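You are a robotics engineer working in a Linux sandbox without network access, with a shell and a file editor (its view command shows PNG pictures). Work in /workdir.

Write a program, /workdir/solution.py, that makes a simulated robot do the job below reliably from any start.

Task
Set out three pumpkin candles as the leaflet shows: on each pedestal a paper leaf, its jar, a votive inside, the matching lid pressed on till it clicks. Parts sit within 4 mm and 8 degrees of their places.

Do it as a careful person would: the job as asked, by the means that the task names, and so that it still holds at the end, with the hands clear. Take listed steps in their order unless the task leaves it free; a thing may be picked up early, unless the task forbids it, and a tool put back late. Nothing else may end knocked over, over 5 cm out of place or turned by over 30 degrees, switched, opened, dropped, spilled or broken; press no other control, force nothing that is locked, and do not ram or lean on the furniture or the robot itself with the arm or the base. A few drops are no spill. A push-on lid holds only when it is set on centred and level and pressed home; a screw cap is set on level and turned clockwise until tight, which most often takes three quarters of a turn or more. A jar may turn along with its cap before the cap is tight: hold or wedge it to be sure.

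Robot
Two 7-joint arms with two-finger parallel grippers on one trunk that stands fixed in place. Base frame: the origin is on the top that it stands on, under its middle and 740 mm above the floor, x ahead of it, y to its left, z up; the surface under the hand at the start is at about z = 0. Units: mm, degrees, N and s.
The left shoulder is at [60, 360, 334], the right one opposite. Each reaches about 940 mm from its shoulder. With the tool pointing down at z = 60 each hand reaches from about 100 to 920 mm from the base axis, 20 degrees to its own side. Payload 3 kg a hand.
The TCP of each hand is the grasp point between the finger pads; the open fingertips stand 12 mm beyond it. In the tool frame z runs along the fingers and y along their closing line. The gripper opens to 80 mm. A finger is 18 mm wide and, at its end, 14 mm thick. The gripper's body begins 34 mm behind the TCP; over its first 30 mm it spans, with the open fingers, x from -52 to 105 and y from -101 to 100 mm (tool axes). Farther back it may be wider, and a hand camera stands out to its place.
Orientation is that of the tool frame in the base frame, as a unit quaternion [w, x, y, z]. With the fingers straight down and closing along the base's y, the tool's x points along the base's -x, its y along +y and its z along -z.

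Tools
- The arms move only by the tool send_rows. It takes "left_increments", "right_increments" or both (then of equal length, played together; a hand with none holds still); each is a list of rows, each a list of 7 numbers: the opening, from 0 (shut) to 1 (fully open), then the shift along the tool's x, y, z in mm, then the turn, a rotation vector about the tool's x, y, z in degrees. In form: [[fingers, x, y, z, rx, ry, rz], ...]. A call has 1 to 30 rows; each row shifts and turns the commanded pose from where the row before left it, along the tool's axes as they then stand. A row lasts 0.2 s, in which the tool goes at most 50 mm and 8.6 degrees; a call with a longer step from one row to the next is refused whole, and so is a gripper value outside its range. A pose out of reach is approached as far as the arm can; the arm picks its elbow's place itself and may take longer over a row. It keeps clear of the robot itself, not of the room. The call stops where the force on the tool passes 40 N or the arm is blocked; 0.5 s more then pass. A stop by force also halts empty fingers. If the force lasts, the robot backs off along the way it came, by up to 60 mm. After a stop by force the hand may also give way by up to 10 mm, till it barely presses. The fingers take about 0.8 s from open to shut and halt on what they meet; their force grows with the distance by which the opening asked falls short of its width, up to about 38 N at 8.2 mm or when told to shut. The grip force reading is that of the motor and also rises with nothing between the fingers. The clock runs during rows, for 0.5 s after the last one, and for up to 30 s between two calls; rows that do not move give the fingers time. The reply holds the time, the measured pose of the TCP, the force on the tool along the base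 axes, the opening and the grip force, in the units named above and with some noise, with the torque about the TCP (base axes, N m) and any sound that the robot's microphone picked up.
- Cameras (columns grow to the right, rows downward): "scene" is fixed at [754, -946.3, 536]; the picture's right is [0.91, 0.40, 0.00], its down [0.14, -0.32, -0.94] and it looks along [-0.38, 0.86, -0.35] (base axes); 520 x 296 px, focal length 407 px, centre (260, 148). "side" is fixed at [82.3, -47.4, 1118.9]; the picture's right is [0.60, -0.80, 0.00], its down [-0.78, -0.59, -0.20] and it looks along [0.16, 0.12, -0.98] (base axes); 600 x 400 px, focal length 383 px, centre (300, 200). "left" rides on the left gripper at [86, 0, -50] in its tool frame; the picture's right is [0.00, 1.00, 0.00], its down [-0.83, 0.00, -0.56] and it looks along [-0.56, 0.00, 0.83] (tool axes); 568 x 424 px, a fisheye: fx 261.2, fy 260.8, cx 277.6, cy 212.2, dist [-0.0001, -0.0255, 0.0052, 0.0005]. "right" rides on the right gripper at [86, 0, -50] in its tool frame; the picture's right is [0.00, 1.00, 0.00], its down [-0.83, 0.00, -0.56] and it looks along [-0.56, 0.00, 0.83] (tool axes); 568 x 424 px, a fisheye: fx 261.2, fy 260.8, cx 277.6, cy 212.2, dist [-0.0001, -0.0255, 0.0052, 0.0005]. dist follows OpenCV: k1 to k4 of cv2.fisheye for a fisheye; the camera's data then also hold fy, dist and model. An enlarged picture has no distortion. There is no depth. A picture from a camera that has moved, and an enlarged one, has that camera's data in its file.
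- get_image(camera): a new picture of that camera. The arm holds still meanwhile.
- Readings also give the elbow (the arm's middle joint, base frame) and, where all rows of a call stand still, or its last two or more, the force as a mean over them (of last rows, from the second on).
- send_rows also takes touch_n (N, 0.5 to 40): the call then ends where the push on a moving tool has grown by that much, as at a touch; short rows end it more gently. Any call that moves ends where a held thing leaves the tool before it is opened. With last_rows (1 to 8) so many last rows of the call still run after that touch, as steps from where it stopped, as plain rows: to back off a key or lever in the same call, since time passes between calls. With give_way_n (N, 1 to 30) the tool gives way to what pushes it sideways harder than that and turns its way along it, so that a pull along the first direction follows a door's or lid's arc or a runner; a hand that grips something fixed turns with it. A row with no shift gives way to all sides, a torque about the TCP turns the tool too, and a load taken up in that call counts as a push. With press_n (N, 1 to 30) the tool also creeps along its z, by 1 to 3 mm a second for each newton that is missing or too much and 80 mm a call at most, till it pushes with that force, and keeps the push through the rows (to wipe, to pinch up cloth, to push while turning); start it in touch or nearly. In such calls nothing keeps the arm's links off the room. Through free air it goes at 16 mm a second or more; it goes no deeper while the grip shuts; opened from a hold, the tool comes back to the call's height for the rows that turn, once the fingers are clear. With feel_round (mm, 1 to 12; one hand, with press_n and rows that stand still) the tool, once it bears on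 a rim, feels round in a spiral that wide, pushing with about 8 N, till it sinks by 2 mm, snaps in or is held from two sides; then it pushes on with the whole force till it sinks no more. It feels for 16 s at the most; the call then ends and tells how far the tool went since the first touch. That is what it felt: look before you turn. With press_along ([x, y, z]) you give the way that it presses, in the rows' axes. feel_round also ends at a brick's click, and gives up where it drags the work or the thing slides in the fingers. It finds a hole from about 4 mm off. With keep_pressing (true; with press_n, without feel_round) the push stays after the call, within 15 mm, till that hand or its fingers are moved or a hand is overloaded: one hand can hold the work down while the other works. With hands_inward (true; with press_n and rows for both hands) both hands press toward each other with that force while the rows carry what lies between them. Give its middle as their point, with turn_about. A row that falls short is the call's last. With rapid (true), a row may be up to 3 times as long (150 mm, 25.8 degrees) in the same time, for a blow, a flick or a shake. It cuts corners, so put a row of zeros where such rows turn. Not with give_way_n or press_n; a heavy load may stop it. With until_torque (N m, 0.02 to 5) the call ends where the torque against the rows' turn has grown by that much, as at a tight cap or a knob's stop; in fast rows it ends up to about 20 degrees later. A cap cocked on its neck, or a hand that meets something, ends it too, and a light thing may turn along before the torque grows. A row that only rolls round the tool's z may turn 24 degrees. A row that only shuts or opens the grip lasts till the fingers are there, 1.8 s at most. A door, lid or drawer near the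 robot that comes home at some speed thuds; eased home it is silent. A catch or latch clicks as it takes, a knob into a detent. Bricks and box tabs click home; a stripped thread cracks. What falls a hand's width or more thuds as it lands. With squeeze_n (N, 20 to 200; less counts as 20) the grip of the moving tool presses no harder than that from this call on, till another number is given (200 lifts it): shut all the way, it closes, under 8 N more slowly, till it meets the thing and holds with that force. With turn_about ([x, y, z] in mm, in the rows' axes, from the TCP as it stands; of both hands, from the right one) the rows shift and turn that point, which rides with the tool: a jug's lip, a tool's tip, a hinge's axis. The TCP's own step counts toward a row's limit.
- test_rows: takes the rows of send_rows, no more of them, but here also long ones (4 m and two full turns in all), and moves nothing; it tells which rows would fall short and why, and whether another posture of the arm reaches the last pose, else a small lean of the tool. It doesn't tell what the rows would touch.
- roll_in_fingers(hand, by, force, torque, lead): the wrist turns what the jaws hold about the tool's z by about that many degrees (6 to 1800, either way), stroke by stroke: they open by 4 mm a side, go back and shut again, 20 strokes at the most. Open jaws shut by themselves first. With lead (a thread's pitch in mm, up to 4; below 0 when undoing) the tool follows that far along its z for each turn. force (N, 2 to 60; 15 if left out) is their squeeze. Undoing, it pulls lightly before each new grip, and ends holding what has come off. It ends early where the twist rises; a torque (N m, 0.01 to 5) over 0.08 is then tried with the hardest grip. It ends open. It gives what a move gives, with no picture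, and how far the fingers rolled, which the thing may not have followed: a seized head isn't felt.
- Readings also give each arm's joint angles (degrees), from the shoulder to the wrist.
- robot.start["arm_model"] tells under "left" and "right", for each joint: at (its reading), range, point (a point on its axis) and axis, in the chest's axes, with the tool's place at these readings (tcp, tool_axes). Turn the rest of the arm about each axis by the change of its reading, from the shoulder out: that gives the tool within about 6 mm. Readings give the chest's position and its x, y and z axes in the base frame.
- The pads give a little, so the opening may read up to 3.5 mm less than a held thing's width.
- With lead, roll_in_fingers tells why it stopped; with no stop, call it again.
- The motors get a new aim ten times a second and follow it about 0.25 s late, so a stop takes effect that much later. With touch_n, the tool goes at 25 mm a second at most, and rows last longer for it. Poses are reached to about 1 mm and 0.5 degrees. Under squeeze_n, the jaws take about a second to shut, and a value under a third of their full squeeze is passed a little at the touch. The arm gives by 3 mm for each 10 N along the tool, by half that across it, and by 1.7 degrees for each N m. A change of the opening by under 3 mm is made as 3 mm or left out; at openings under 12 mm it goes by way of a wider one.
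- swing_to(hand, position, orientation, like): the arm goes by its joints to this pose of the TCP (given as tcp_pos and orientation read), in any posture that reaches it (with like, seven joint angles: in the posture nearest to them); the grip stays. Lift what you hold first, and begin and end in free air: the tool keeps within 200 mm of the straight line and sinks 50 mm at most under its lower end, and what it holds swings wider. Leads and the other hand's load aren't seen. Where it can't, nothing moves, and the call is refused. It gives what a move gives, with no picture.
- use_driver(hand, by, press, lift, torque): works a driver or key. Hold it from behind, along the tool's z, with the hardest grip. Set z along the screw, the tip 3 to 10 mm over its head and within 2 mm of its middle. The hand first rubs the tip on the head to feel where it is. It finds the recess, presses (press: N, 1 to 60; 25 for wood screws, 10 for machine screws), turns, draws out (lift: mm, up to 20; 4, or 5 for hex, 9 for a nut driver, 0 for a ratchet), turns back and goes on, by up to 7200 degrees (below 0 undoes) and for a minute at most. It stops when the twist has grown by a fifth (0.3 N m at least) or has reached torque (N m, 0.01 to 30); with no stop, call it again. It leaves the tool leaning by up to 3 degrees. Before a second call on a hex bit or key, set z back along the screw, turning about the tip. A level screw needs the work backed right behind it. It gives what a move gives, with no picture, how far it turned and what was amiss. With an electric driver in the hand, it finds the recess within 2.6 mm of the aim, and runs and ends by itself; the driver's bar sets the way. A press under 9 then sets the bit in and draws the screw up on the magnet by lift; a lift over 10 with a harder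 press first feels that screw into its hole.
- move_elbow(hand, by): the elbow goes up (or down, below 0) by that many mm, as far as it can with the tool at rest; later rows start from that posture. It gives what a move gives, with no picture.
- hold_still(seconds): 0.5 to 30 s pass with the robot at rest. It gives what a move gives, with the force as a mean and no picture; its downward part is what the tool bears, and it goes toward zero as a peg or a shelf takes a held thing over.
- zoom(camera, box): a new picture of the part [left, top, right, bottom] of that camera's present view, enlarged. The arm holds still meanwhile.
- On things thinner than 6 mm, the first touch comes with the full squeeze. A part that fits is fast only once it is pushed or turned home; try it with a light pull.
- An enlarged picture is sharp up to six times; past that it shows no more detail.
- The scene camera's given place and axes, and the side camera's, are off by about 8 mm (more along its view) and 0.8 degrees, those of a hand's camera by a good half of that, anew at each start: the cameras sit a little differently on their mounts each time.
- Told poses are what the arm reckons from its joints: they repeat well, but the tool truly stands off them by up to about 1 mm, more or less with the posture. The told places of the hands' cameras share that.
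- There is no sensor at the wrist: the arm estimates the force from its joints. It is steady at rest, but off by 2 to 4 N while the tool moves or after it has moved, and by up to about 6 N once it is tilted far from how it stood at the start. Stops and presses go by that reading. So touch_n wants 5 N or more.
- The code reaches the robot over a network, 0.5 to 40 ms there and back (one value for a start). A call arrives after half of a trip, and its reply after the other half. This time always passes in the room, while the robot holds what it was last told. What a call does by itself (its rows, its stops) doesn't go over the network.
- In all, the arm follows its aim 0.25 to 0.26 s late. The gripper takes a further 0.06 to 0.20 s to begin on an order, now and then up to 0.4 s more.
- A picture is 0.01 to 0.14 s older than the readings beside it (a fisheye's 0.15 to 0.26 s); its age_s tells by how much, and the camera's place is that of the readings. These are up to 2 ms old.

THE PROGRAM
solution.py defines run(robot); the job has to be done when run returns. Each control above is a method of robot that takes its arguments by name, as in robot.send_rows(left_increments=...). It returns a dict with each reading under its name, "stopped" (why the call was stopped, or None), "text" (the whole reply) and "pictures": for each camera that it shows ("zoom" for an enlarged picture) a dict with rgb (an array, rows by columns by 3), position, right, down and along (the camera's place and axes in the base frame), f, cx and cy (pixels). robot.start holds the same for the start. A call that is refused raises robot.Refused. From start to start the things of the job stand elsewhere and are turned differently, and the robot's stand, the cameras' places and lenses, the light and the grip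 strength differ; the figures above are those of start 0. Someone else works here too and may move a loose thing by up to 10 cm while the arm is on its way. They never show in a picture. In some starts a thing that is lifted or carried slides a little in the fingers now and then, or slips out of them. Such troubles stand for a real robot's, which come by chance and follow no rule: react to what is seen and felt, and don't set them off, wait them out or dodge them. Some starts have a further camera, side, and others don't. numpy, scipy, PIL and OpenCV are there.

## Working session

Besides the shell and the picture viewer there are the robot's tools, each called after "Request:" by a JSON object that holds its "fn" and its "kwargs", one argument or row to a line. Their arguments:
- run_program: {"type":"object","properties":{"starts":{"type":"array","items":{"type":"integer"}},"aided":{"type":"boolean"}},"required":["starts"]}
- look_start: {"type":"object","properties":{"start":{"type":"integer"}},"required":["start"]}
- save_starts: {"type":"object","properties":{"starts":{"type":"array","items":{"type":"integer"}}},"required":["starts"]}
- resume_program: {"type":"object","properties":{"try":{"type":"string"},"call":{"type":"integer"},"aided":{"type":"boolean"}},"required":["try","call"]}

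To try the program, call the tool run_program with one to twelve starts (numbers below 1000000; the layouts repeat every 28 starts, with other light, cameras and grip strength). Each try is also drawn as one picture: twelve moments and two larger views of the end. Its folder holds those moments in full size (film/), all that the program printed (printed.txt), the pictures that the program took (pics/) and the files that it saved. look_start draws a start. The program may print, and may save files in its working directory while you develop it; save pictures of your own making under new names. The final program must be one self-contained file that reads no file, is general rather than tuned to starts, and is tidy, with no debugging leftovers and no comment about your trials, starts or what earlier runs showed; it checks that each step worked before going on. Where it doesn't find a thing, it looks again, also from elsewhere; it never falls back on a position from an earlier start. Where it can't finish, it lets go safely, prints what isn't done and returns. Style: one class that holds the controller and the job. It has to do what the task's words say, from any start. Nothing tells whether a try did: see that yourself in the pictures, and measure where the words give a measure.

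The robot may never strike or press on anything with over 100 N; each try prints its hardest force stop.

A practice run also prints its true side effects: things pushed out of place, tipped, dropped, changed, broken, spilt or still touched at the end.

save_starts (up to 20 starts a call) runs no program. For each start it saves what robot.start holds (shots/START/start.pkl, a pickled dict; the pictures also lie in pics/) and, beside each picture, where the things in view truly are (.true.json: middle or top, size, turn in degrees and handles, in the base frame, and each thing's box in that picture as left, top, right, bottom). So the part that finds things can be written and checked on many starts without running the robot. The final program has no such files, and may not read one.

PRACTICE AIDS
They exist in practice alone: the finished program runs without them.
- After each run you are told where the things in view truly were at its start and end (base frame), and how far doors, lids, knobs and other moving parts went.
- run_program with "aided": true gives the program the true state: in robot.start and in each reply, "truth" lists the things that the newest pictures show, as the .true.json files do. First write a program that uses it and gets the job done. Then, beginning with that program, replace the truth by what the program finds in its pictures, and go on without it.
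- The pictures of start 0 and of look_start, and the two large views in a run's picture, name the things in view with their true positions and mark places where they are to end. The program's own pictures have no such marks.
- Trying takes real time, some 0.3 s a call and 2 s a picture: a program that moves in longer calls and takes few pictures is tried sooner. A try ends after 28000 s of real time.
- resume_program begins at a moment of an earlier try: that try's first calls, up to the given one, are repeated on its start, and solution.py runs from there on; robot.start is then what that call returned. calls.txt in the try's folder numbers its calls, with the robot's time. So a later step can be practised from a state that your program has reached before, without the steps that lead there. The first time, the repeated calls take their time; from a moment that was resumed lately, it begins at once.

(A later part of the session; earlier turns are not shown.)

```bash
cd /workdir && cp sol_033.py solution.py && sed -n 1,450p src/e_job.py
```

```text
# ---------------------------------------------------------------- the controller and the job

class CandleSetter:
    """Finds the parts with the hands' cameras and moves them one by one, checking each step.
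    One arm works at a time while the other is parked.  A step that goes wrong raises RuntimeError;
    the job then goes on from what is known to be done."""

    SETBACKS = (RuntimeError, ValueError, IndexError, cv2.error)    # the others come of unusable pictures
    TRIES = 20                                       # for each part
    LIMITS = ((2.1, 4.5), (2.7, 6.0), (3.5, 7.5))    # mm and degrees by which a part may be seen to miss its
                                                     # place: at first, and as correcting it does not help

    def __init__(self, robot):
        self.robot, self.state = robot, robot.start
        self.random = np.random.default_rng(0)
        self.clicked, self.at_rest = False, False
        chest = shift(*robot.start['chest position'])
        chest[:3, :3] = np.transpose(robot.start['chest axes'])
        self.arms = [Record(name=name, sign=sign, lens=make_view(robot.start['pictures'][name]),
                            shoulder=chest @ shift(*robot.start['arm_model'][name]['point'][1]),
                            mount=np.eye(4), table=None, opening=80, aim=None, load=None, grip=None, trail=[])
                     for name, sign in (('left', -1), ('right', 1))]
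        for arm in self.arms:
            arm.eye = inv(self.tool(arm)) @ arm.lens.told
        self.active = self.arms[0]
        self.wall = 540.0                       # until it is seen, it is taken to be close by the left arm
        self.raised = []                        # places near which the table may not be bare
        self.unseen = np.ones(TOP.shape[:2])    # how likely a missing part is to lie at each place
        self.riser = Record(kind=RISER, colour='pale', pose=None, doubts=0)
        self.leaflet = Record(kind=LEAFLET, colour='pale', pose=None)
        stacks = [[(p.leaf, p.leaf_colour), (JAR, p.colour), (VOTIVE, 'pale'), (LID, p.colour)] for p in PLAN]
        self.parts = [Record(kind=stack[level][0], colour=stack[level][1], pedestal=pedestal, level=level,
                             hold=stack[level][0].hold, pose=None, mounted=False, done=False, staged=False,
                             tries=0, misses=0, daring=0, shunned=[])
                      for level in range(4) for pedestal, stack in zip(PLAN, stacks)]

    # ---- readings and moves

    def call(self, control, **arguments):
        try:
            reply = getattr(self.robot, control)(**arguments)
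        except self.robot.Refused as refusal:
            raise RuntimeError(f'{control} was refused: {refusal}') from refusal
        self.clicked |= 'snap' in str(reply.get('heard'))
        if control in ('send_rows', 'swing_to', 'hold_still'):
            self.state, self.at_rest = reply, control == 'hold_still'
        return reply

    def tool(self, arm):
        pose = shift(*self.state[f'{arm.name}_tcp_pos'])
        pose[:3, :3] = Rotation.from_quat(self.state[f'{arm.name}_orientation'], scalar_first=True).as_matrix()
        return pose

    def joints(self, arm):
        return np.array(self.state[f'{arm.name}_joint angles'])

    def width(self, arm):
        return self.state[f'{arm.name}_gripper_width']

    def off(self, arm, pose):
        """How far the tool is from a pose, in mm and degrees together."""
        return size(step_between(self.tool(arm), pose))

    def other(self, arm):
        return self.arms[arm is self.arms[0]]

    def rows(self, arm, poses, stride):
        """Rows that take the tool straight to each pose in turn."""
        rows, tool = [], self.tool(arm) if arm.aim is None else arm.aim
        for pose in poses:
            step = step_between(tool, pose)
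            count = int(max(size(step[:3]) / stride, size(step[3:]) / 5)) + 1
            for k in range(count):
                axes = nudged(tool, step * k / count)[:3, :3]
                rows.append([arm.opening / 80, *(step.reshape(2, 3) @ axes / count).ravel().tolist()])
            tool = pose
        return {f'{arm.name}_increments': rows}

    def glide(self, arm, poses, stride=20, **options):
        """Goes straight through the poses.  Tells whether something stopped the tool."""
        stopped = self.call('send_rows', **self.rows(arm, poses, stride), **options)['stopped']
        arm.aim = poses[-1] if not stopped and self.off(arm, poses[-1]) < 1.6 else None
        self.check_load(arm)
        return bool(stopped)

    def set_fingers(self, arm, opening, **options):
        arm.opening = opening
        self.call('send_rows', **{f'{arm.name}_increments': [[opening / 80] + [0] * 6]}, **options)

    def check_load(self, arm):
        part = arm.load
        if part and ('left the tool' in str(self.state['stopped']) or self.width(arm) < 0.55 * part.hold.width):
            self.lose(part, self.tool(arm))
            arm.load = None
            raise RuntimeError('it slipped out of the fingers')

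    def swing(self, arm, posture):
        """Takes the arm to a posture by a route that keeps clear of everything."""
        if np.abs(self.joints(arm) - posture).max() < 1:
            return
        balls = hand_balls(self.width(arm))
        if arm.load:
            balls = np.vstack([balls, carried(inv(arm.grip), arm.load.kind.balls)])
        unseen = 290 if self.leaflet.pose is None else 170 if self.riser.pose is None else 50
        solids = self.solids(arm, self.joints(self.other(arm))) + placed([TABLE], shift(z=unseen))
        trail = [self.joints(arm)]
        stations = route(arm, trail[0], posture, balls, solids, self.random)
        if stations is None:
            self.back_out(arm, trail)
        for start, end in zip(stations, stations[1:]):
            for step in np.linspace(start, end, int(np.abs(end - start)[:6].max() / 50) + 2)[1:]:
                if not self.hop(arm, trail[-1], step):
                    self.back_out(arm, trail)
                trail.append(step)
        arm.trail = trail

    def back_out(self, arm, trail):
        """Gives up a swing and goes back until the hand is in the open: along this trail of postures
        and, if the hand is empty, along that of the swing before."""
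        back, arm.trail = (trail if arm.load else arm.trail + trail)[::-1], []
        for later, earlier in zip([self.joints(arm)] + back, back):
            self.hop(arm, later, earlier)
            if self.tool(arm)[2, 3] > 300:
                break
        raise RuntimeError('the arm found no way there')

    def hop(self, arm, before, after):
        """One short move by the joints; by rows along the same way if that is refused.  Tells
        whether the tool got there."""
        pose = tool_pose(arm, after)
        turn = Rotation.from_matrix(pose[:3, :3]).as_quat(scalar_first=True)
        try:
            stopped = self.call('swing_to', hand=arm.name, position=pose[:3, 3].tolist(),
                                orientation=turn.tolist(), like=after.tolist())['stopped']
        except RuntimeError:
            ways = tool_pose(arm, np.linspace(before, after, 6)[1:])
            return all(not self.glide(arm, [way], 35) and self.off(arm, way) < 15 for way in ways)
        arm.aim = None if stopped else pose
        self.check_load(arm)
        return not stopped

    def park(self, arm):
        if self.off(arm, tool_pose(arm, PARKED)) > 10:
            self.swing(arm, PARKED)

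    def travel(self, arm, posture):
        self.park(self.other(arm))
        self.active = arm
        self.swing(arm, posture)

    # ---- the room

    def things(self):
        return [thing for thing in [self.riser, self.leaflet] + self.parts if thing.pose is not None]

    def structure(self):
        return POST + [solid for arm in self.arms for solid in placed(BASE, arm.shoulder)]

    def solids(self, arm, others_joints=PARKED, without=None):
        """All that the arm has to keep off."""
        frames = joint_frames(self.other(arm), others_joints)
        balls = np.vstack([link_balls(self.other(arm), frames, {**UPPER_ARM, **FOREARM}),
                           carried(frames[-1], np.array([(0, 0, -70, 112.0)]))])
        return ([TABLE, block((-2000, 2000), (self.wall, 2000), (-500, 2000))] + self.structure()
                + [column(x, y, radius + 20, z - radius, z + radius) for x, y, z, radius in balls]
                + [solid for thing in self.things() if thing is not without
                   for solid in placed(thing.kind.solids, thing.pose)])

    def on_table(self, points):
        """How far inside the table's edges these points are.  The leaflet stands at the far edge."""
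        x, y = points[..., 0], points[..., 1]
        return np.minimum(self.leaflet.pose[0, 3] + 140 - x, 650 - np.abs(self.wall - 660 - y))

    def stack(self, part):
        return [other for other in self.parts if other.pedestal is part.pedestal]

    def goals(self, part):
        """The poses, all alike, in which a part is in its place.  A lid's stem points as in the
        leaflet, unless many tries have not got it on that way."""
        place = part.pedestal
        goal = self.riser.pose @ shift(place.x, 0, place.top)
        if part.level == 0:
            goal = goal @ spin(Z, place.turn) @ shift(place.beyond)
        elif part.kind is JAR:
            goal = goal @ shift(z=1)
        else:
            goal[:2, 3] = self.stack(part)[1].pose[:2, 3]
            goal = goal @ shift(z=7 if part.kind is VOTIVE else 42)
        return goal @ (JAR.turns if part.kind is LID and part.tries > 6 else part.kind.turns)

    def aims(self, part):
        """Where a part is set down: in its place, but a leaf that would touch an arm's base there
        is shifted and turned as little as keeps it off."""
        if part.level:
            return self.goals(part)
        x, y, yaw = lattice(np.linspace(-2.4, 2.4, 13), np.linspace(-2.4, 2.4, 13), range(-5, 6)).T
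        poses = self.goals(part) @ shift(x, y) @ spin(Z, yaw)
        blades = apply(poses, part.kind.layers[-1][0])[..., :2]
        room = np.min([size(blades - arm.shoulder[:2, 3]) for arm in self.arms], (0, 2))
        return poses[[np.argmin((np.hypot(x, y) / 4) ** 4 + (yaw / 8) ** 4 + np.maximum(SKIRT - room, 0) / 4)]]

    def miss(self, part):
        """By how many mm and degrees a part is off its place."""
        step = step_between(nearest(self.goals(part), part.pose), part.pose)
        return size(step[:3]), tilt(part.pose) if part.kind is VOTIVE else size(step[3:])

    # ---- looking

    def snapshot(self, arm, target=None, radius=0):
        """A picture from the hand's camera, enlarged to a radius about the target if that fits in."""
        if not self.at_rest:
            self.call('hold_still', seconds=0.5)
        tool, lens, picture = self.tool(arm), arm.lens, None
        if target is not None:
            lens.pose = tool @ arm.eye
            half = max(47, lens.f[0] * np.arctan2(radius, size(target - lens.pose[:3, 3])))
            if half < 150:
                u, v = np.clip(project(lens, target), half, np.array(lens.shape[::-1]) - half).tolist()
                box = [u - half, v - half, u + half, v + half]
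                picture = self.call('zoom', camera=arm.name, box=[float(edge) for edge in box])['pictures']['zoom']
        if picture is None:
            picture = self.call('get_image', camera=arm.name)['pictures'][arm.name]
        view = make_view({**picture, 'position': (tool @ arm.eye)[:3, 3]}, arm.mount, arm.table)
        if arm.table is None:
            view.table = arm.table = table_colour(view)
        hide(view, hand_pieces(self.width(arm)), tool, 0.8)
        return view

    def view(self, arm, target=None, radius=0):
        """A picture of the table, with the robot left out."""
        view = self.snapshot(arm, target, radius)
        hide(view, [bulk(solid) for solid in self.structure()], np.eye(4), 0.6)
        return view

    def hide_thing(self, view, thing, pose):
        large = thing.kind in (RISER, LEAFLET)
        pieces = [bulk(solid) for solid in thing.kind.solids] if large else sum(thing.kind.layers, [])
        hide(view, pieces, pose, 0.6)

    def view_of(self, arm, thing, pose, slack):
        """A picture of a thing that is expected at a pose, with what is in front of it left out."""
        middle = middle_of(thing.kind, pose)
        view = self.view(arm, middle, thing.kind.reach * 1.15 + slack)
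        if arm.load and arm.load is not thing:
            self.hide_thing(view, arm.load, self.tool(arm) @ inv(arm.grip))
        for other in self.things():
            higher = other.pose[2, 3] - pose[2, 3]
            nearer = size(view.pose[:3, 3] - middle) - size(view.pose[:3, 3] - middle_of(other.kind, other.pose))
            if other is thing or higher < -20 or (higher < 20 and nearer < 0):
                continue
            if thing.kind is VOTIVE and other.kind is JAR and size(other.pose[:3, 3] - pose[:3, 3]) < 15:
                view.open *= filled(view, [polygon(view, ring(20, 47.4), other.pose)])
            else:
                self.hide_thing(view, other, other.pose)
        return view

    def find_at(self, arm, part, pose, slack, level=False):
        """The pose of a part that is expected near this one, or None if it is not there."""
        middle = shift(*middle_of(part.kind, pose))
        guesses = middle @ spin(Z, np.array([0, -12, 12])) @ inv(middle) @ pose
        found = recognise(self.view_of(arm, part, pose, slack), part.kind, part.colour, guesses, slack, level)
        if found.quality < part.kind.proof or found.shown < 0.2:
            return None
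        return nearest(found.pose @ part.kind.turns, pose)

    def refind(self, arm, part, slack, level=False):
        """Measures a part anew where it is thought to be."""
        expected, part.pose = part.pose, self.find_at(arm, part, part.pose, slack, level)
        if part.pose is None:
            self.lose(part, expected)
            raise RuntimeError(f'the {self.describe(part)} is not where it was')

    def see_riser(self, arm):
        """The riser's pose as it looks from here."""
        view = self.view_of(arm, self.riser, self.riser.pose, 100)
        found = fit([view], [colour_map(view, 'pale')], RISER, self.riser.pose, (4, 4, 0, 0, 0, 1.5), (6, 4, 3, 2, 1.5))
        if found.quality < 0.3 or size(step_between(self.riser.pose, found.pose)) > 4.5:
            self.riser.doubts += 1
            raise RuntimeError('the riser is not where it was')
        self.riser.doubts = 0
        return found.pose

    def scan(self, arm, slope):
        """Looks for all missing parts from where the arm stands."""
        wide = self.view(arm)
        for thing in self.things():
            self.hide_thing(wide, thing, thing.pose)
        near = size(TOP[..., :2] - wide.pose[:2, 3]) < slope * wide.pose[2, 3]
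        self.unseen *= 1 - 0.8 * near * sample(wide, wide.open, TOP)
        for colour in COLOURS:
            alike = [part for part in self.parts if part.colour == colour]
            kinds = {id(part.kind): part.kind for part in alike}.values()
            for spot in blobs(wide, colour, near & (self.on_table(TOP) > 35))[:10]:
                missing = [part for part in alike if part.pose is None and not part.done]
                if not missing or sample(wide, wide.open, spot[None, None]) < 0.5:
                    continue
                close = self.view(arm, spot, 100)
                found = max((recognise(close, kind, colour, shift(*spot[:2]) @ kind.rests, 26) for kind in kinds),
                            key=lambda result: result.evidence)
                part = next((part for part in missing if part.kind is found.kind), None)
                if (part and found.quality > max(part.kind.proof, 0.45) and found.shown > 0.5
                        and colour_of(close, part.kind, found.pose) == colour):
                    part.pose = found.pose
                    self.hide_thing(wide, part, part.pose)

    def go_and_see(self, arms, target, poses, extra=0):
        """Takes one of the arms to the easiest of these tool poses from which its camera has a
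        free view of the target, and returns that arm."""
        choices = []
        for arm in arms:
            sight = np.linspace((poses @ arm.eye)[:, :3, 3], target, 12)[:-3]
            blocked = np.any([distance(solid, sight) < 5 for solid in self.solids(arm)], (0, 1))
            cost, begin = assess(arm, poses[:, None], self.width(arm), self.solids(arm) + placed([TABLE], shift(z=70)))
            cost += extra + 6 * blocked + size(begin - self.joints(arm)) / 150 + (arm is not self.active)
            choices.append((cost.min(), begin[cost.argmin()], arm))
        cost, posture, arm = min(choices, key=lambda choice: choice[0])
        if np.isinf(cost):
            raise RuntimeError('no place to look from')
        self.travel(arm, posture)
        return arm

    def find_large(self, thing, views, poses):
        """Finds the riser or the leaflet, among these poses, in views over the table."""
        kind, hues = thing.kind, [colour_map(view, 'pale') for view in views]
        guesses = locate(views, kind, poses) @ spin(Z, np.array([0, 180] if kind is RISER else [0]))
        found = max((fit(views, hues, kind, guess, (20, 20, 0, 0, 0, 8), (24, 18, 14, 10, 8, 6)) for guess in guesses),
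                    key=lambda result: result.evidence)
        if found.quality < 0.15:
            raise RuntimeError(f'the {kind.name} was not found')
        thing.pose = found.pose

    def find_fixtures(self, posture):
        """Finds the wall, the leaflet and the riser from above, with both cameras."""
        views = []
        for arm in self.arms:
            self.travel(arm, posture)
            views.append(self.view(arm))
        self.wall = table_edge(views[0]) + 10
        x, y, yaw = lattice(range(440, 800, 14), range(-500, 600, 14), range(-130, -45, 5)).T
        self.find_large(self.leaflet, views, shift(x, y) @ spin(Z, yaw))
        for view in views:
            self.hide_thing(view, self.leaflet, self.leaflet.pose)
        x, y, yaw = lattice(range(100, 660, 16), range(-520, 620, 16), range(0, 180, 6)).T
        self.find_large(self.riser, views, shift(x, y) @ spin(Z, yaw))

    def calibrate(self, arm):
        """Measures the riser, and how the camera sits on the hand, from three unlike sides.  The
        finger pads in the same pictures tie the camera to the tool."""
        views, stood = [], []
        targets = apply(self.riser.pose, lattice((-50, 0, 50), [0], [40]))
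        for away in (320, 210, 210):
            poses = np.vstack([lookouts(target, away, (-5, 15, 30)) for target in targets])
            apart = [size(step_between(poses, earlier)[:, 3:]) for earlier in stood] or [0]
            self.go_and_see([arm], targets[1], poses, -np.minimum(np.min(apart, 0), 130) / 30)
            stood.append(self.tool(arm))
            views.append(self.view_of(arm, self.riser, self.riser.pose, 300))
        hues = [colour_map(view, 'pale') for view in views]
        found = max((fit(views, hues, RISER, guess, (10, 10, 0.3, 0, 0, 3), (16, 12, 9, 6, 4, 3, 2, 2, 1.5),
                         mount_spread=(4, 4, 5, 0.5, 0.5, 0.5))
                     for guess in self.riser.pose @ spin(Z, np.array([0, 180]))), key=lambda result: result.evidence)
        if found.quality < 0.35:
            raise RuntimeError('the riser was not seen clearly')
        anchors = []
        for view, hue, tool in zip(views, hues, stood):
            view.pose = view.told @ found.mount
            anchors.append((Record(**{**vars(view), 'open': np.ones_like(hue)}), hue, pads(self.width(arm)), tool))
        found = fit(views, hues, RISER, found.pose, (3, 3, 0.3, 0, 0, 1), (3, 2, 2, 1.5, 1.5),
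                    mount_spread=(2, 2, 2, 0.3, 0.3, 0.3), anchors=anchors)
        self.riser.pose, arm.mount = found.pose, found.mount

    def survey(self, posture):
        """Finds what can be seen from above, with the arms in this posture."""
        for arm in self.arms:
            tool = self.tool(arm)
            self.glide(arm, [shift(z=max(420 - tool[2, 3], 0)) @ tool], 40)
        self.find_fixtures(posture)
        for arm in self.arms[::-1]:
            self.calibrate(arm)
            self.travel(arm, posture)
            self.scan(arm, 0.9)

    def follow_riser(self):
        """Finds the riser anew; what stands on it has gone with it."""
        before, self.riser.doubts = self.riser.pose, 0
        self.find_fixtures(SURVEYING)
        for part in self.parts:
            if part.pose is not None and part.pose[2, 3] > 30:
                part.pose = nearest(self.riser.pose @ spin(Z, np.array([0, 180])), before) @ inv(before) @ part.pose
        for arm in self.arms:
            self.calibrate(arm)

    def lose(self, part, pose):
        """Notes that a part is no longer where it was."""
        part.pose, part.mounted, part.done = None, False, False
        self.unseen = np.maximum(self.unseen, 0.15 + np.exp(-(size(TOP[..., :2] - pose[:2, 3]) / 150) ** 2))

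    def seek(self, parts, looks):
        """Looks for missing parts, each time at the place where they most likely have gone unseen."""
        for _ in range(looks):
            if all(part.pose is not None for part in parts):
                return
            solids = self.structure() + [s for thing in self.things() for s in placed(thing.kind.solids, thing.pose)]
            free = np.min([distance(solid, TOP + [0, 0, 10]) for solid in solids], 0) > 20
            hope = blurred(self.unseen * free * (self.on_table(TOP) > 60), 12)
            target = TOP.reshape(-1, 3)[hope.argmax()] + [0, 0, 20]
            self.unseen *= 1 - 0.5 * (size(TOP - target) < 100)
            poses = np.vstack([lookouts(target, away, (5, 20, 34)) for away in (330, 450)])
            self.scan(self.go_and_see(self.arms, target, poses), 1.1)

    # ---- planning

    def release_poses(self, part, targets, grips):
        """Where the tool lets go of a part.  The fingers do not fit into a jar: they take a votive
        down until they are just above the rim."""
        tools = targets @ grips
        if part.kind is VOTIVE and targets[..., 2, 3].min() > 20:
            tips = apply(grips, [(-9, 0, 12), (9, 0, 12)])[..., 2].min(-1)
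            tools = shift(z=np.maximum(44 - tips, 0)) @ tools
        return tools

    def reach(self, arm, part, contacts, grips=None):
        """The cost of gripping a part at each of these tool poses, and the posture to begin from.
        With the grips given, the part goes along on the way up or down."""
        ways = approach(contacts)
        load = None if grips is None else carried(ways @ inv(grips)[..., None, :, :], part.kind.balls)
        cost, begin = assess(arm, ways, part.hold.opening, self.solids(arm, without=part), load, part.daring)
        for other, contact, penalty in part.shunned:
            if other is arm:
                apart = size(step_between(contacts, contact))
                cost += np.where(apart < 8, penalty, 6.0 * (apart < 25))
        return cost, begin

    def dead_end(self, part, where='it'):
        """No grip is left: the hand may from now on be asked nearer to the robot, which has the
        last word on keeping clear of itself."""
        part.daring = min(part.daring + 9, 45)
        raise RuntimeError(f'no grip reaches {where}')

    def spots(self, part, rest):
        """Poses at open spots of the table for a part that lies as rest does, and their costs."""
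        points = lattice(range(160, 680, 40), range(-540, 640, 40), [20]) + [*self.random.uniform(-20, 20, 2), 0]
        solids = self.solids(self.active, without=part)[1:]
        room = np.min([distance(solid, points) for solid in solids], 0) - part.kind.reach
        cost = np.maximum(1 - room / 110, 0) * 3 + np.maximum(25 - room, 0) / 2
        cost[(room < 5) | (self.on_table(points) < 120)] = np.inf
        for place in self.raised:
            cost += 4 * np.maximum(1 - size(points - place) / 300, 0)
        cost += size(points[:, :2] - [400, 0]) / 250 + self.random.uniform(0, 0.5, len(points))
        best = [k for k in np.argsort(cost)[:16] if np.isfinite(cost[k])]
        if not best:
```

```bash
cd /workdir && sed -n 451,900p src/e_job.py
```

```text
            raise RuntimeError('no free spot on the table')
        middle = middle_of(part.kind, rest)
        turned = all_round(shift(*-middle[:2]) @ rest, 30)
        return (shift(*points[best, :2].T)[:, None] @ turned).reshape(-1, 4, 4), np.repeat(cost[best], len(turned))

    def boxed_in(self, part, before):
        """Whether hardly a grip will reach a part once the parts before it are in their places."""
        poses = [other.pose for other in before]
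        for other in before:
            other.pose = self.goals(other)[0]
        grips = part.hold.grips
        costs = [self.reach(arm, part, part.pose @ grips, grips)[0] for arm in self.arms]
        for other, pose in zip(before, poses):
            other.pose = pose
        return np.isfinite(costs).sum() < 3

    def choices(self, part, grips):
        """Each arm with each of a set of grips, and what it costs to take and to leave a part so."""
        period = 360 / len(self.goals(part))
        alike = (grips.stance[:, None] == grips.stance) & ((grips.yaw[:, None] - grips.yaw) % period == 0)
        contacts, releases = part.pose @ grips.grips, self.release_poses(part, self.aims(part)[0], grips.grips)
        steep = np.where(np.abs(contacts[:, 2, 1]) > 0.35, np.inf, 3 * (1 + contacts[:, 2, 2]))
        for arm in self.arms:
            takes, begin = self.reach(arm, part, contacts, grips.grips)
            leaves = np.where(alike, self.reach(arm, part, releases, grips.grips)[0], np.inf).min(1)
            for grip, posture, take, leave in zip(grips.grips, begin, takes + steep + grips.cost, leaves + grips.cost):
                yield Record(arm=arm, grip=grip, posture=posture, take=take, leave=leave, spots=None)

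    def plan(self, part, aside=False):
        """Chooses the arm and the grip for a part.  If no good grip serves both where it lies and at
        its place, it is first set down at a spot from which one does.  None if no grip reaches it."""
        choices = []
        for grips in part.hold.sets:
            choices += self.choices(part, grips)
            takers = sorted((c for c in choices if np.isfinite(c.take)), key=lambda c: c.take)
            leavers = sorted((c for c in choices if np.isfinite(c.leave)), key=lambda c: c.leave)
            if takers and leavers and max(takers[0].take, leavers[0].leave) < 12:
                break
        if not leavers:
            self.dead_end(part, 'its place')
        if not takers:
            return None
        direct = min(takers, key=lambda c: c.take + c.leave + 0.3 * (c.arm is not self.active))
        good = direct.take + direct.leave < takers[0].take + leavers[0].leave + (20 if part.staged else 7)
        if good and not aside:
            return direct
        spots, cost = self.spots(part, np.eye(4))
        onward = np.min([c.leave + self.reach(c.arm, part, spots @ c.grip, c.grip)[0] for c in leavers[:30:6]], 0)
        for choice in takers[:12]:
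            if np.isfinite(self.reach(choice.arm, part, spots @ choice.grip, choice.grip)[0] + onward).any():
                choice.spots = spots, cost + onward
                return choice
        if np.isfinite(direct.leave) and not aside:
            return direct
        takers[0].spots = self.spots(part, part.pose)
        return takers[0]

    def plan_righting(self, part):
        """Chooses the arm and the grip for a toppled lid.  It is turned as far as the table lets the
        hand, and set on its edge; if there is no room for such a grip, it is first moved into the open."""
        grips, edges, choices = part.hold.grips, self.spots(part, ON_EDGE), []
        for arm in self.arms:
            takes, begin = self.reach(arm, part, part.pose @ grips, grips)
            for k in np.flatnonzero(np.isfinite(takes)):
                leave = self.reach(arm, part, edges[0] @ grips[k], grips[k])[0].min()
                choices.append(Record(arm=arm, grip=grips[k], posture=begin[k], cost=takes[k] + min(leave, 25),
                                      spots=edges if np.isfinite(leave) else None))
        choice = min(choices, key=lambda c: c.cost, default=None)
        if choice and not choice.spots:
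            choice.spots = self.spots(part, part.pose)
        return choice

    def way_out(self, part):
        """A short slide after which a grip reaches a leaf.  It shuns the way up the leaf's slope,
        where the leaf rest would be pushed along."""
        steps = np.vstack([ring(length, 0, count=12) for length in (30, 45, 60)])
        poses, coarse = shift(*steps.T) @ part.pose, part.hold.sets[0]
        takes = [min((self.reach(arm, part, pose @ coarse.grips, coarse.grips)[0] + coarse.cost).min()
                     for arm in self.arms) for pose in poses]
        room = gaps(carried(poses, part.kind.balls), self.solids(self.active, without=part)[1:]).min(1)
        cost = np.minimum(takes, 60) + size(steps) / 5 + np.maximum(-steps @ part.pose[:3, 2], 0) - np.minimum(room, 5)
        return shift(*steps[np.argmin(cost + self.random.uniform(0, part.tries, len(steps)))])

    # ---- handling

    def passable(self, arm, part, contact):
        """Whether the way down to a pose of contact is clear of the things and of the robot itself."""
        way = approach(contact)
        if gaps(carried(way, hand_balls(part.hold.opening)), self.solids(arm, without=part)).min() < -2.5:
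            return False
        return 'every row is in reach' in self.call('test_rows', **self.rows(arm, [way[2], contact], 20))['text']

    def approved(self, arm, part, contact):
        """Whether the robot itself knows a posture for a pose of contact, asked before the arm sets off."""
        tool = self.tool(arm)
        row = [part.hold.opening / 80, *(step_between(tool, contact).reshape(2, 3) @ tool[:3, :3]).ravel()]
        reply = self.call('test_rows', **{f'{arm.name}_increments': [[float(value) for value in row]]})
        return 'no clear posture' not in reply['text']

    def descend(self, arm, part, *contacts):
        """Brings the tool to just above the first of these poses of contact to which the way is
        clear.  Returns that pose and the way back up."""
        for contact in contacts:
            if not self.passable(arm, part, contact):
                continue
            way, above = approach(contact), shift(z=7) @ contact
            met = self.glide(arm, [way[2]], touch_n=12) or self.glide(arm, [above], touch_n=8)
            if not met and self.off(arm, above) < 5:
                return contact, [way[2], way[0]]
            self.glide(arm, [way[1], way[0]])
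            if met:
                part.shunned.append((arm, contact, 12))
                self.raised.append(contact[:3, 3])
                raise RuntimeError('the hand met something on its way down')
        part.shunned.append((arm, contacts[0], np.inf))
        raise RuntimeError('the way down is not clear')

    def go_over(self, arm, part, contact, posture):
        """Travels to the posture above a pose of contact, which stays shunned unless the arm gets there."""
        part.shunned.append((arm, contact, 12))
        self.travel(arm, posture)
        part.shunned.pop()

    def hover(self, arm, part, grip, posture):
        """Takes the open hand over a part and finds the part again from there."""
        self.park(self.other(arm))
        self.set_fingers(arm, part.hold.opening)
        expected = part.pose
        self.go_over(arm, part, expected @ grip, posture)
        self.refind(arm, part, 14, part.mounted)
        if size(step_between(expected, part.pose)) > 20:
            raise RuntimeError('it lies otherwise than it seemed')

    def drag(self, part):
        """Slides a leaf whose stalk no grip reaches into the open, under the fingertips."""
        slide, contacts, choices = self.way_out(part), shift(z=4) @ part.pose @ FINGERTIPS, []
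        for arm in self.arms:
            cost, begin = self.reach(arm, part, contacts, FINGERTIPS)
            cost += self.reach(arm, part, slide @ contacts, FINGERTIPS)[0]
            cost += gaps(carried(FINGERTIPS, hand_balls(part.hold.opening)), part.kind.solids[-1:])[:, 0] < 5
            choices += [Record(cost=cost[k], posture=begin[k], touch=FINGERTIPS[k], contact=contacts[k], arm=arm)
                        for k in np.flatnonzero(np.isfinite(cost))]
        if not choices:
            self.dead_end(part)
        choices.sort(key=lambda c: c.cost)
        self.park(self.active)
        choice = next((c for c in choices[:12] if self.approved(c.arm, part, c.contact)), choices[0])
        arm, touch = choice.arm, choice.touch
        self.hover(arm, part, touch, choice.posture)
        self.descend(arm, part, shift(z=4) @ part.pose @ touch)
        self.glide(arm, [shift(z=-12) @ part.pose @ touch], 3, touch_n=6)
        self.glide(arm, [slide @ self.tool(arm)], 5, press_n=7, press_along=self.downward(arm))
        self.glide(arm, approach(self.tool(arm))[2::-2])
        part.pose = shift(*slide[:3, 3] / 2) @ part.pose
        self.refind(arm, part, 35)

    def grasp(self, arm, part, grip, posture):
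        """Closes the fingers on a part, a little off their middle if there is no other room, and
        returns the way up."""
        hold = part.hold
        self.hover(arm, part, grip, posture)
        contact = part.pose @ grip
        sideways = unit(np.cross(contact[:3, Y], [0, 0, 1]))
        contact, way_up = self.descend(arm, part, *(shift(*sideways * mm) @ contact for mm in (0, 4, -4)))
        self.glide(arm, [contact], 4, touch_n=8)
        self.set_fingers(arm, 0, squeeze_n=hold.squeeze)
        if abs(self.width(arm) - hold.width) > 2 + 0.12 * hold.width:
            part.shunned.append((arm, contact, 6))
            self.set_fingers(arm, hold.opening)
            self.glide(arm, way_up)
            raise RuntimeError('the fingers did not close on it')
        short = inv(contact) @ self.tool(arm)
        short[1, 3] = 0    # the closing fingers have centred the part
        arm.load, arm.grip = part, inv(part.pose) @ contact @ short
        return way_up

    def let_go(self, arm, pose, way_up):
        part, arm.load = arm.load, None
        part.pose = pose
        self.set_fingers(arm, part.hold.opening)
        self.glide(arm, way_up)

    def pick(self, arm, part, grip, posture):
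        way_up = self.grasp(arm, part, grip, posture)
        part.pose, part.mounted, part.done = None, False, False
        self.glide(arm, way_up)

    def nudge(self, part):
        """Corrects a part that sits nearly right by a short move, in which the arm's own errors
        cancel.  A closed jar may be moved by its lid; a leaf that carries a jar is slid."""
        riders = [other for other in self.stack(part)[part.level:] if other.mounted]
        step = step_between(part.pose, nearest(self.aims(part), part.pose)) * [1, 1, 0, 0, 0, 1]
        correction, choices = nudged(part.pose, step) @ inv(part.pose), []
        for fine, arm, handle in product((0, 1), self.arms, riders if part.level else [part]):
            if fine and min(choice[0] for choice in choices) < 12:
                break
            grips = handle.hold.sets[fine]
            cost, begin = self.reach(arm, handle, handle.pose @ grips.grips)
            cost += self.reach(arm, handle, correction @ handle.pose @ grips.grips)[0] + grips.cost
            choices.append((cost.min(), begin[cost.argmin()], grips.grips[cost.argmin()], arm, handle))
        cost, posture, grip, arm, handle = min(choices, key=lambda choice: choice[0])
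        if np.isinf(cost):
            self.dead_end(part)
        way_up = self.grasp(arm, handle, grip, posture)
        for rider in riders:
            rider.pose = correction @ rider.pose
        contact, lift = handle.pose @ arm.grip, shift(z=2 if part.level or len(riders) == 1 else 0)
        self.glide(arm, [lift @ self.tool(arm), lift @ contact, contact], 2, touch_n=10)
        self.let_go(arm, handle.pose, [correction @ pose for pose in way_up])
        self.judge(part)

    def measure_grip(self, arm):
        """Measures how the load sits in the fingers, in which it may have slid.  Tells whether
        nothing is amiss with it, as far as the hand does not hide it."""
        kind, grip = arm.load.kind, arm.grip
        view = self.snapshot(arm, middle_of(kind, self.tool(arm) @ inv(grip)), kind.reach * 1.15 + 8)
        tool, hue = self.tool(arm), colour_map(view, arm.load.colour)

        def refine(pose):
            return fit([view], [hue], kind, pose, (2, 1, 2) + (arm.load.hold.play,) * 3, (3, 2, 1.5, 1, 1), tool)

        found = refine(tool @ inv(grip))
        if found.shown < 0.25:
            return True
        starts = [shift(z=-drop) @ tool @ spin(Y, angle) @ inv(grip) for drop in (0, -3, 3, 6) for angle in (0, -8, 8)]
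        slid = max(map(refine, starts[1:]), key=lambda result: result.evidence)
        if slid.quality > found.quality + 0.15:
            found = slid
        if found.quality > 0.5:
            arm.grip = inv(found.pose) @ tool
        return found.quality > 0.35

    def measure_support(self, arm, part):
        """Looks at what the part is to be set on or into, and returns where to aim from here.
        The load hides much of the riser, so that this look at it counts only half."""
        if part.level >= 2:
            self.refind(arm, self.stack(part)[1], 8)
            return self.aims(part)
        seat = shift(part.pedestal.x)
        return shift(*step_between(self.riser.pose @ seat, self.see_riser(arm) @ seat)[:2] / 2) @ self.aims(part)

    def downward(self, arm):
        return (-self.tool(arm)[2, :3]).tolist()

    def press(self, arm):
        """Presses a lid straight down until it clicks.  If it does not while it is held, it is left
        to settle level, and pressed with the fingertips on its dome."""
        arm.aim = None
        for opening, force in ((0, 18), (19, 18), (19, 26)):
            if not self.clicked and opening != arm.opening:
                self.set_fingers(arm, opening)
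            if not self.clicked:
                still = {f'{arm.name}_increments': [[opening / 80] + [0] * 6] * 8}
                self.call('send_rows', **still, press_n=force, press_along=self.downward(arm))

    def place(self, arm, spots=None):
        """Sets the load in its place, or down at the best of these spots with their costs."""
        part = arm.load
        targets, extra = spots or (self.aims(part), 0)
        releases = self.release_poses(part, targets, arm.grip)
        cost, begin = self.reach(arm, part, releases, arm.grip)
        best = np.argmin(cost + extra + size(begin - self.joints(arm)) / 300)
        if np.isinf(cost[best]):
            raise RuntimeError('it cannot be set down from this grip')
        self.go_over(arm, part, releases[best], begin[best])
        target = targets[best]
        if not self.measure_grip(arm) and spots is None:
            raise RuntimeError('it is not held as it should be')
        if spots is None:
            target = self.measure_support(arm, part)[best]
        self.clicked = False
        contact, way_up = self.descend(arm, part, self.release_poses(part, target, arm.grip))
        last = 1 if part.level == 0 else 0 if part.kind is VOTIVE and spots is None else -4
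        self.glide(arm, [shift(z=last) @ contact], 2, touch_n=6)
        if part.kind is LID and spots is None:
            self.press(arm)
        self.let_go(arm, target, way_up)
        if spots is None:
            self.check(part)
        elif part.hold is ACROSS_THE_DOME:
            self.lose(part, target)
        else:
            part.staged = True
            self.refind(arm, part, 10)

    def put_down(self, arm, spots):
        """Sets the load down where it is meant to go or, failing that, somewhere on the table."""
        for attempt in range(6):
            try:
                return self.place(arm, spots if attempt < 2 else self.spots(arm.load, np.eye(4)))
            except self.SETBACKS as setback:
                if not arm.load:
                    raise
                print(f'{self.describe(arm.load)}: {setback}')
        part, tool = arm.load, self.tool(arm)
        self.glide(arm, [shift(z=-tool[2, 3]) @ tool], touch_n=6)
        self.let_go(arm, None, [tool])
        self.lose(part, tool)

    def inspect(self, parts):
        """Measures parts of one pedestal from straight above, against the riser.  What is not made
        out is looked for again from other sides."""
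        middle = middle_of(parts[0].kind, parts[0].pose)
        poses, extra = lookouts(middle, 240, (27, 34, 41)), 0
        for slack in (10, 25, 45):
            arm = self.go_and_see(self.arms, middle, poses, extra)
            extra += 20 * (size(step_between(poses, self.tool(arm))[:, 3:]) < 70)
            correction = self.riser.pose @ inv(self.see_riser(arm))
            for part in parts:
                pose = self.find_at(arm, part, part.pose, slack, level=True)
                if pose is not None:
                    part.pose, parts = correction @ pose, [other for other in parts if other is not part]
            if not parts:
                return
        self.lose(parts[0], parts[0].pose)
        raise RuntimeError(f'the {self.describe(parts[0])} is not on its pedestal')

    def judge(self, part):
        """Measures the leaf and the jar on a pedestal where this part has been moved.  A closed jar
        is where its lid is."""
        leaf, jar, _, lid = self.stack(part)
        self.inspect([other for other in (lid if lid.mounted else jar, leaf) if other.mounted])
        if lid.mounted:
            jar.pose[:2, 3] = lid.pose[:2, 3]
        for other in (leaf, jar):
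            if other.mounted:
                off, turned = self.miss(other)
                limits = self.LIMITS[min(other.misses // 2 + other.done, 2)]
                other.done = off < limits[0] and turned < limits[1]
                if not other.done:
                    other.misses += 1
                    print(f'{self.describe(other)}: it sits {off:.1f} mm and {turned:.0f} degrees off')

    def check(self, part):
        """Checks a part that has just been set in its place.  A votive that is seen in its jar goes
        with the jar from then on."""
        votive = self.stack(part)[2]
        if part is votive:
            self.inspect([part])
            part.done, part.pose = True, None
            return
        if part.kind is LID and not self.clicked:
            self.inspect([part])
            raise RuntimeError('it did not click')
        part.mounted, part.done = True, part.kind is LID
        self.judge(part)
        if part.kind is JAR and votive.done:
            votive.pose = self.goals(votive)[0]
            self.check(votive)

    # ---- the job

    def describe(self, part):
        colour = {'pale': 'white'}.get(part.colour, part.colour)
        if part.kind is VOTIVE:
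            return 'votive for the ' + self.describe(self.stack(part)[1])
        return f'{colour} {part.kind.name}'

    def next_part(self):
        """All leaves come first, then the jars, the votives and the lids."""
        due = [part for part in self.parts if not part.done and part.tries < self.TRIES
               and all(below.done for below in self.stack(part)[:part.level])]
        return min(due, key=lambda part: (part.level, part.tries // 3), default=None)

    def advance(self, part, aside=False):
        """Takes a part one move nearer to its place, or only aside to an open spot."""
        self.seek([part], 4)
        if part.pose is None:
            raise RuntimeError('it was not found')
        jar = self.stack(part)[1]
        if part.mounted and (max(self.miss(part)) < 15 or self.stack(part)[3].mounted):
            return self.nudge(part)
        if part.level == 0 and jar.mounted:
            part, aside = jar, True
        toppled = part.kind is LID and tilt(part.pose) > 90
        part.hold = ACROSS_THE_DOME if toppled else part.kind.hold
        choice = self.plan_righting(part) if toppled else self.plan(part, aside)
        if choice:
            self.pick(choice.arm, part, choice.grip, choice.posture)
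            self.put_down(choice.arm, choice.spots)
        elif part.level == 0:
            self.drag(part)
        else:
            self.make_room(part, aside)
            self.dead_end(part)

    def make_room(self, part, aside):
        """Moves a loose neighbour away from a part that no grip reaches, and looks at that anew."""
        near = [other for other in self.parts if other is not part and other.pose is not None and not other.mounted
                and size(other.pose[:3, 3] - part.pose[:3, 3]) < 130]
        if near and not aside:
            self.advance(near[part.tries % len(near)], True)
        self.lose(part, part.pose)
        self.seek([part], 4)

    def attempt(self, name, step, *arguments):
        try:
            step(*arguments)
        except self.SETBACKS as setback:
            print(f'{name}: {setback}')
            return False
        return True

    def prepare(self):
        """Finds all parts, and sets aside those that would be out of reach when their turn comes."""
        self.attempt('survey', self.seek, self.parts, 10)
        self.raised = [leaf.pose[:3, 3] for leaf in self.parts[:3] if leaf.pose is not None]
        for number, part in enumerate(self.parts):
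            for _ in range(4):
                if part.level and part.pose is not None and self.boxed_in(part, self.parts[:number]):
                    self.attempt(self.describe(part), self.advance, part, True)

    def work(self):
        """Goes on until each part is done or has had its tries."""
        while part := self.next_part():
            if self.riser.doubts > 1:
                self.attempt('riser', self.follow_riser)
            part.tries += 1
            self.attempt(self.describe(part), self.advance, part)
            if self.active.load:
                self.attempt(self.describe(part), self.put_down, self.active, None)

    def run(self):
        postures_above = SURVEYING + np.outer([0, -20, 20, -35], np.eye(7)[0])
        if any(self.attempt('survey', self.survey, posture) for posture in postures_above):
            self.prepare()
            self.work()
            for lid in self.parts[-3:]:
                if lid.mounted:
                    self.attempt('last look', self.judge, lid)
            self.work()
            self.attempt('parking', self.park, self.active)
        undone = [self.describe(part) for part in self.parts if not part.done]
        print('Not done: ' + ', '.join(undone) if undone else 'All three candles are set out.')


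def run(robot):
    CandleSetter(robot).run()
```

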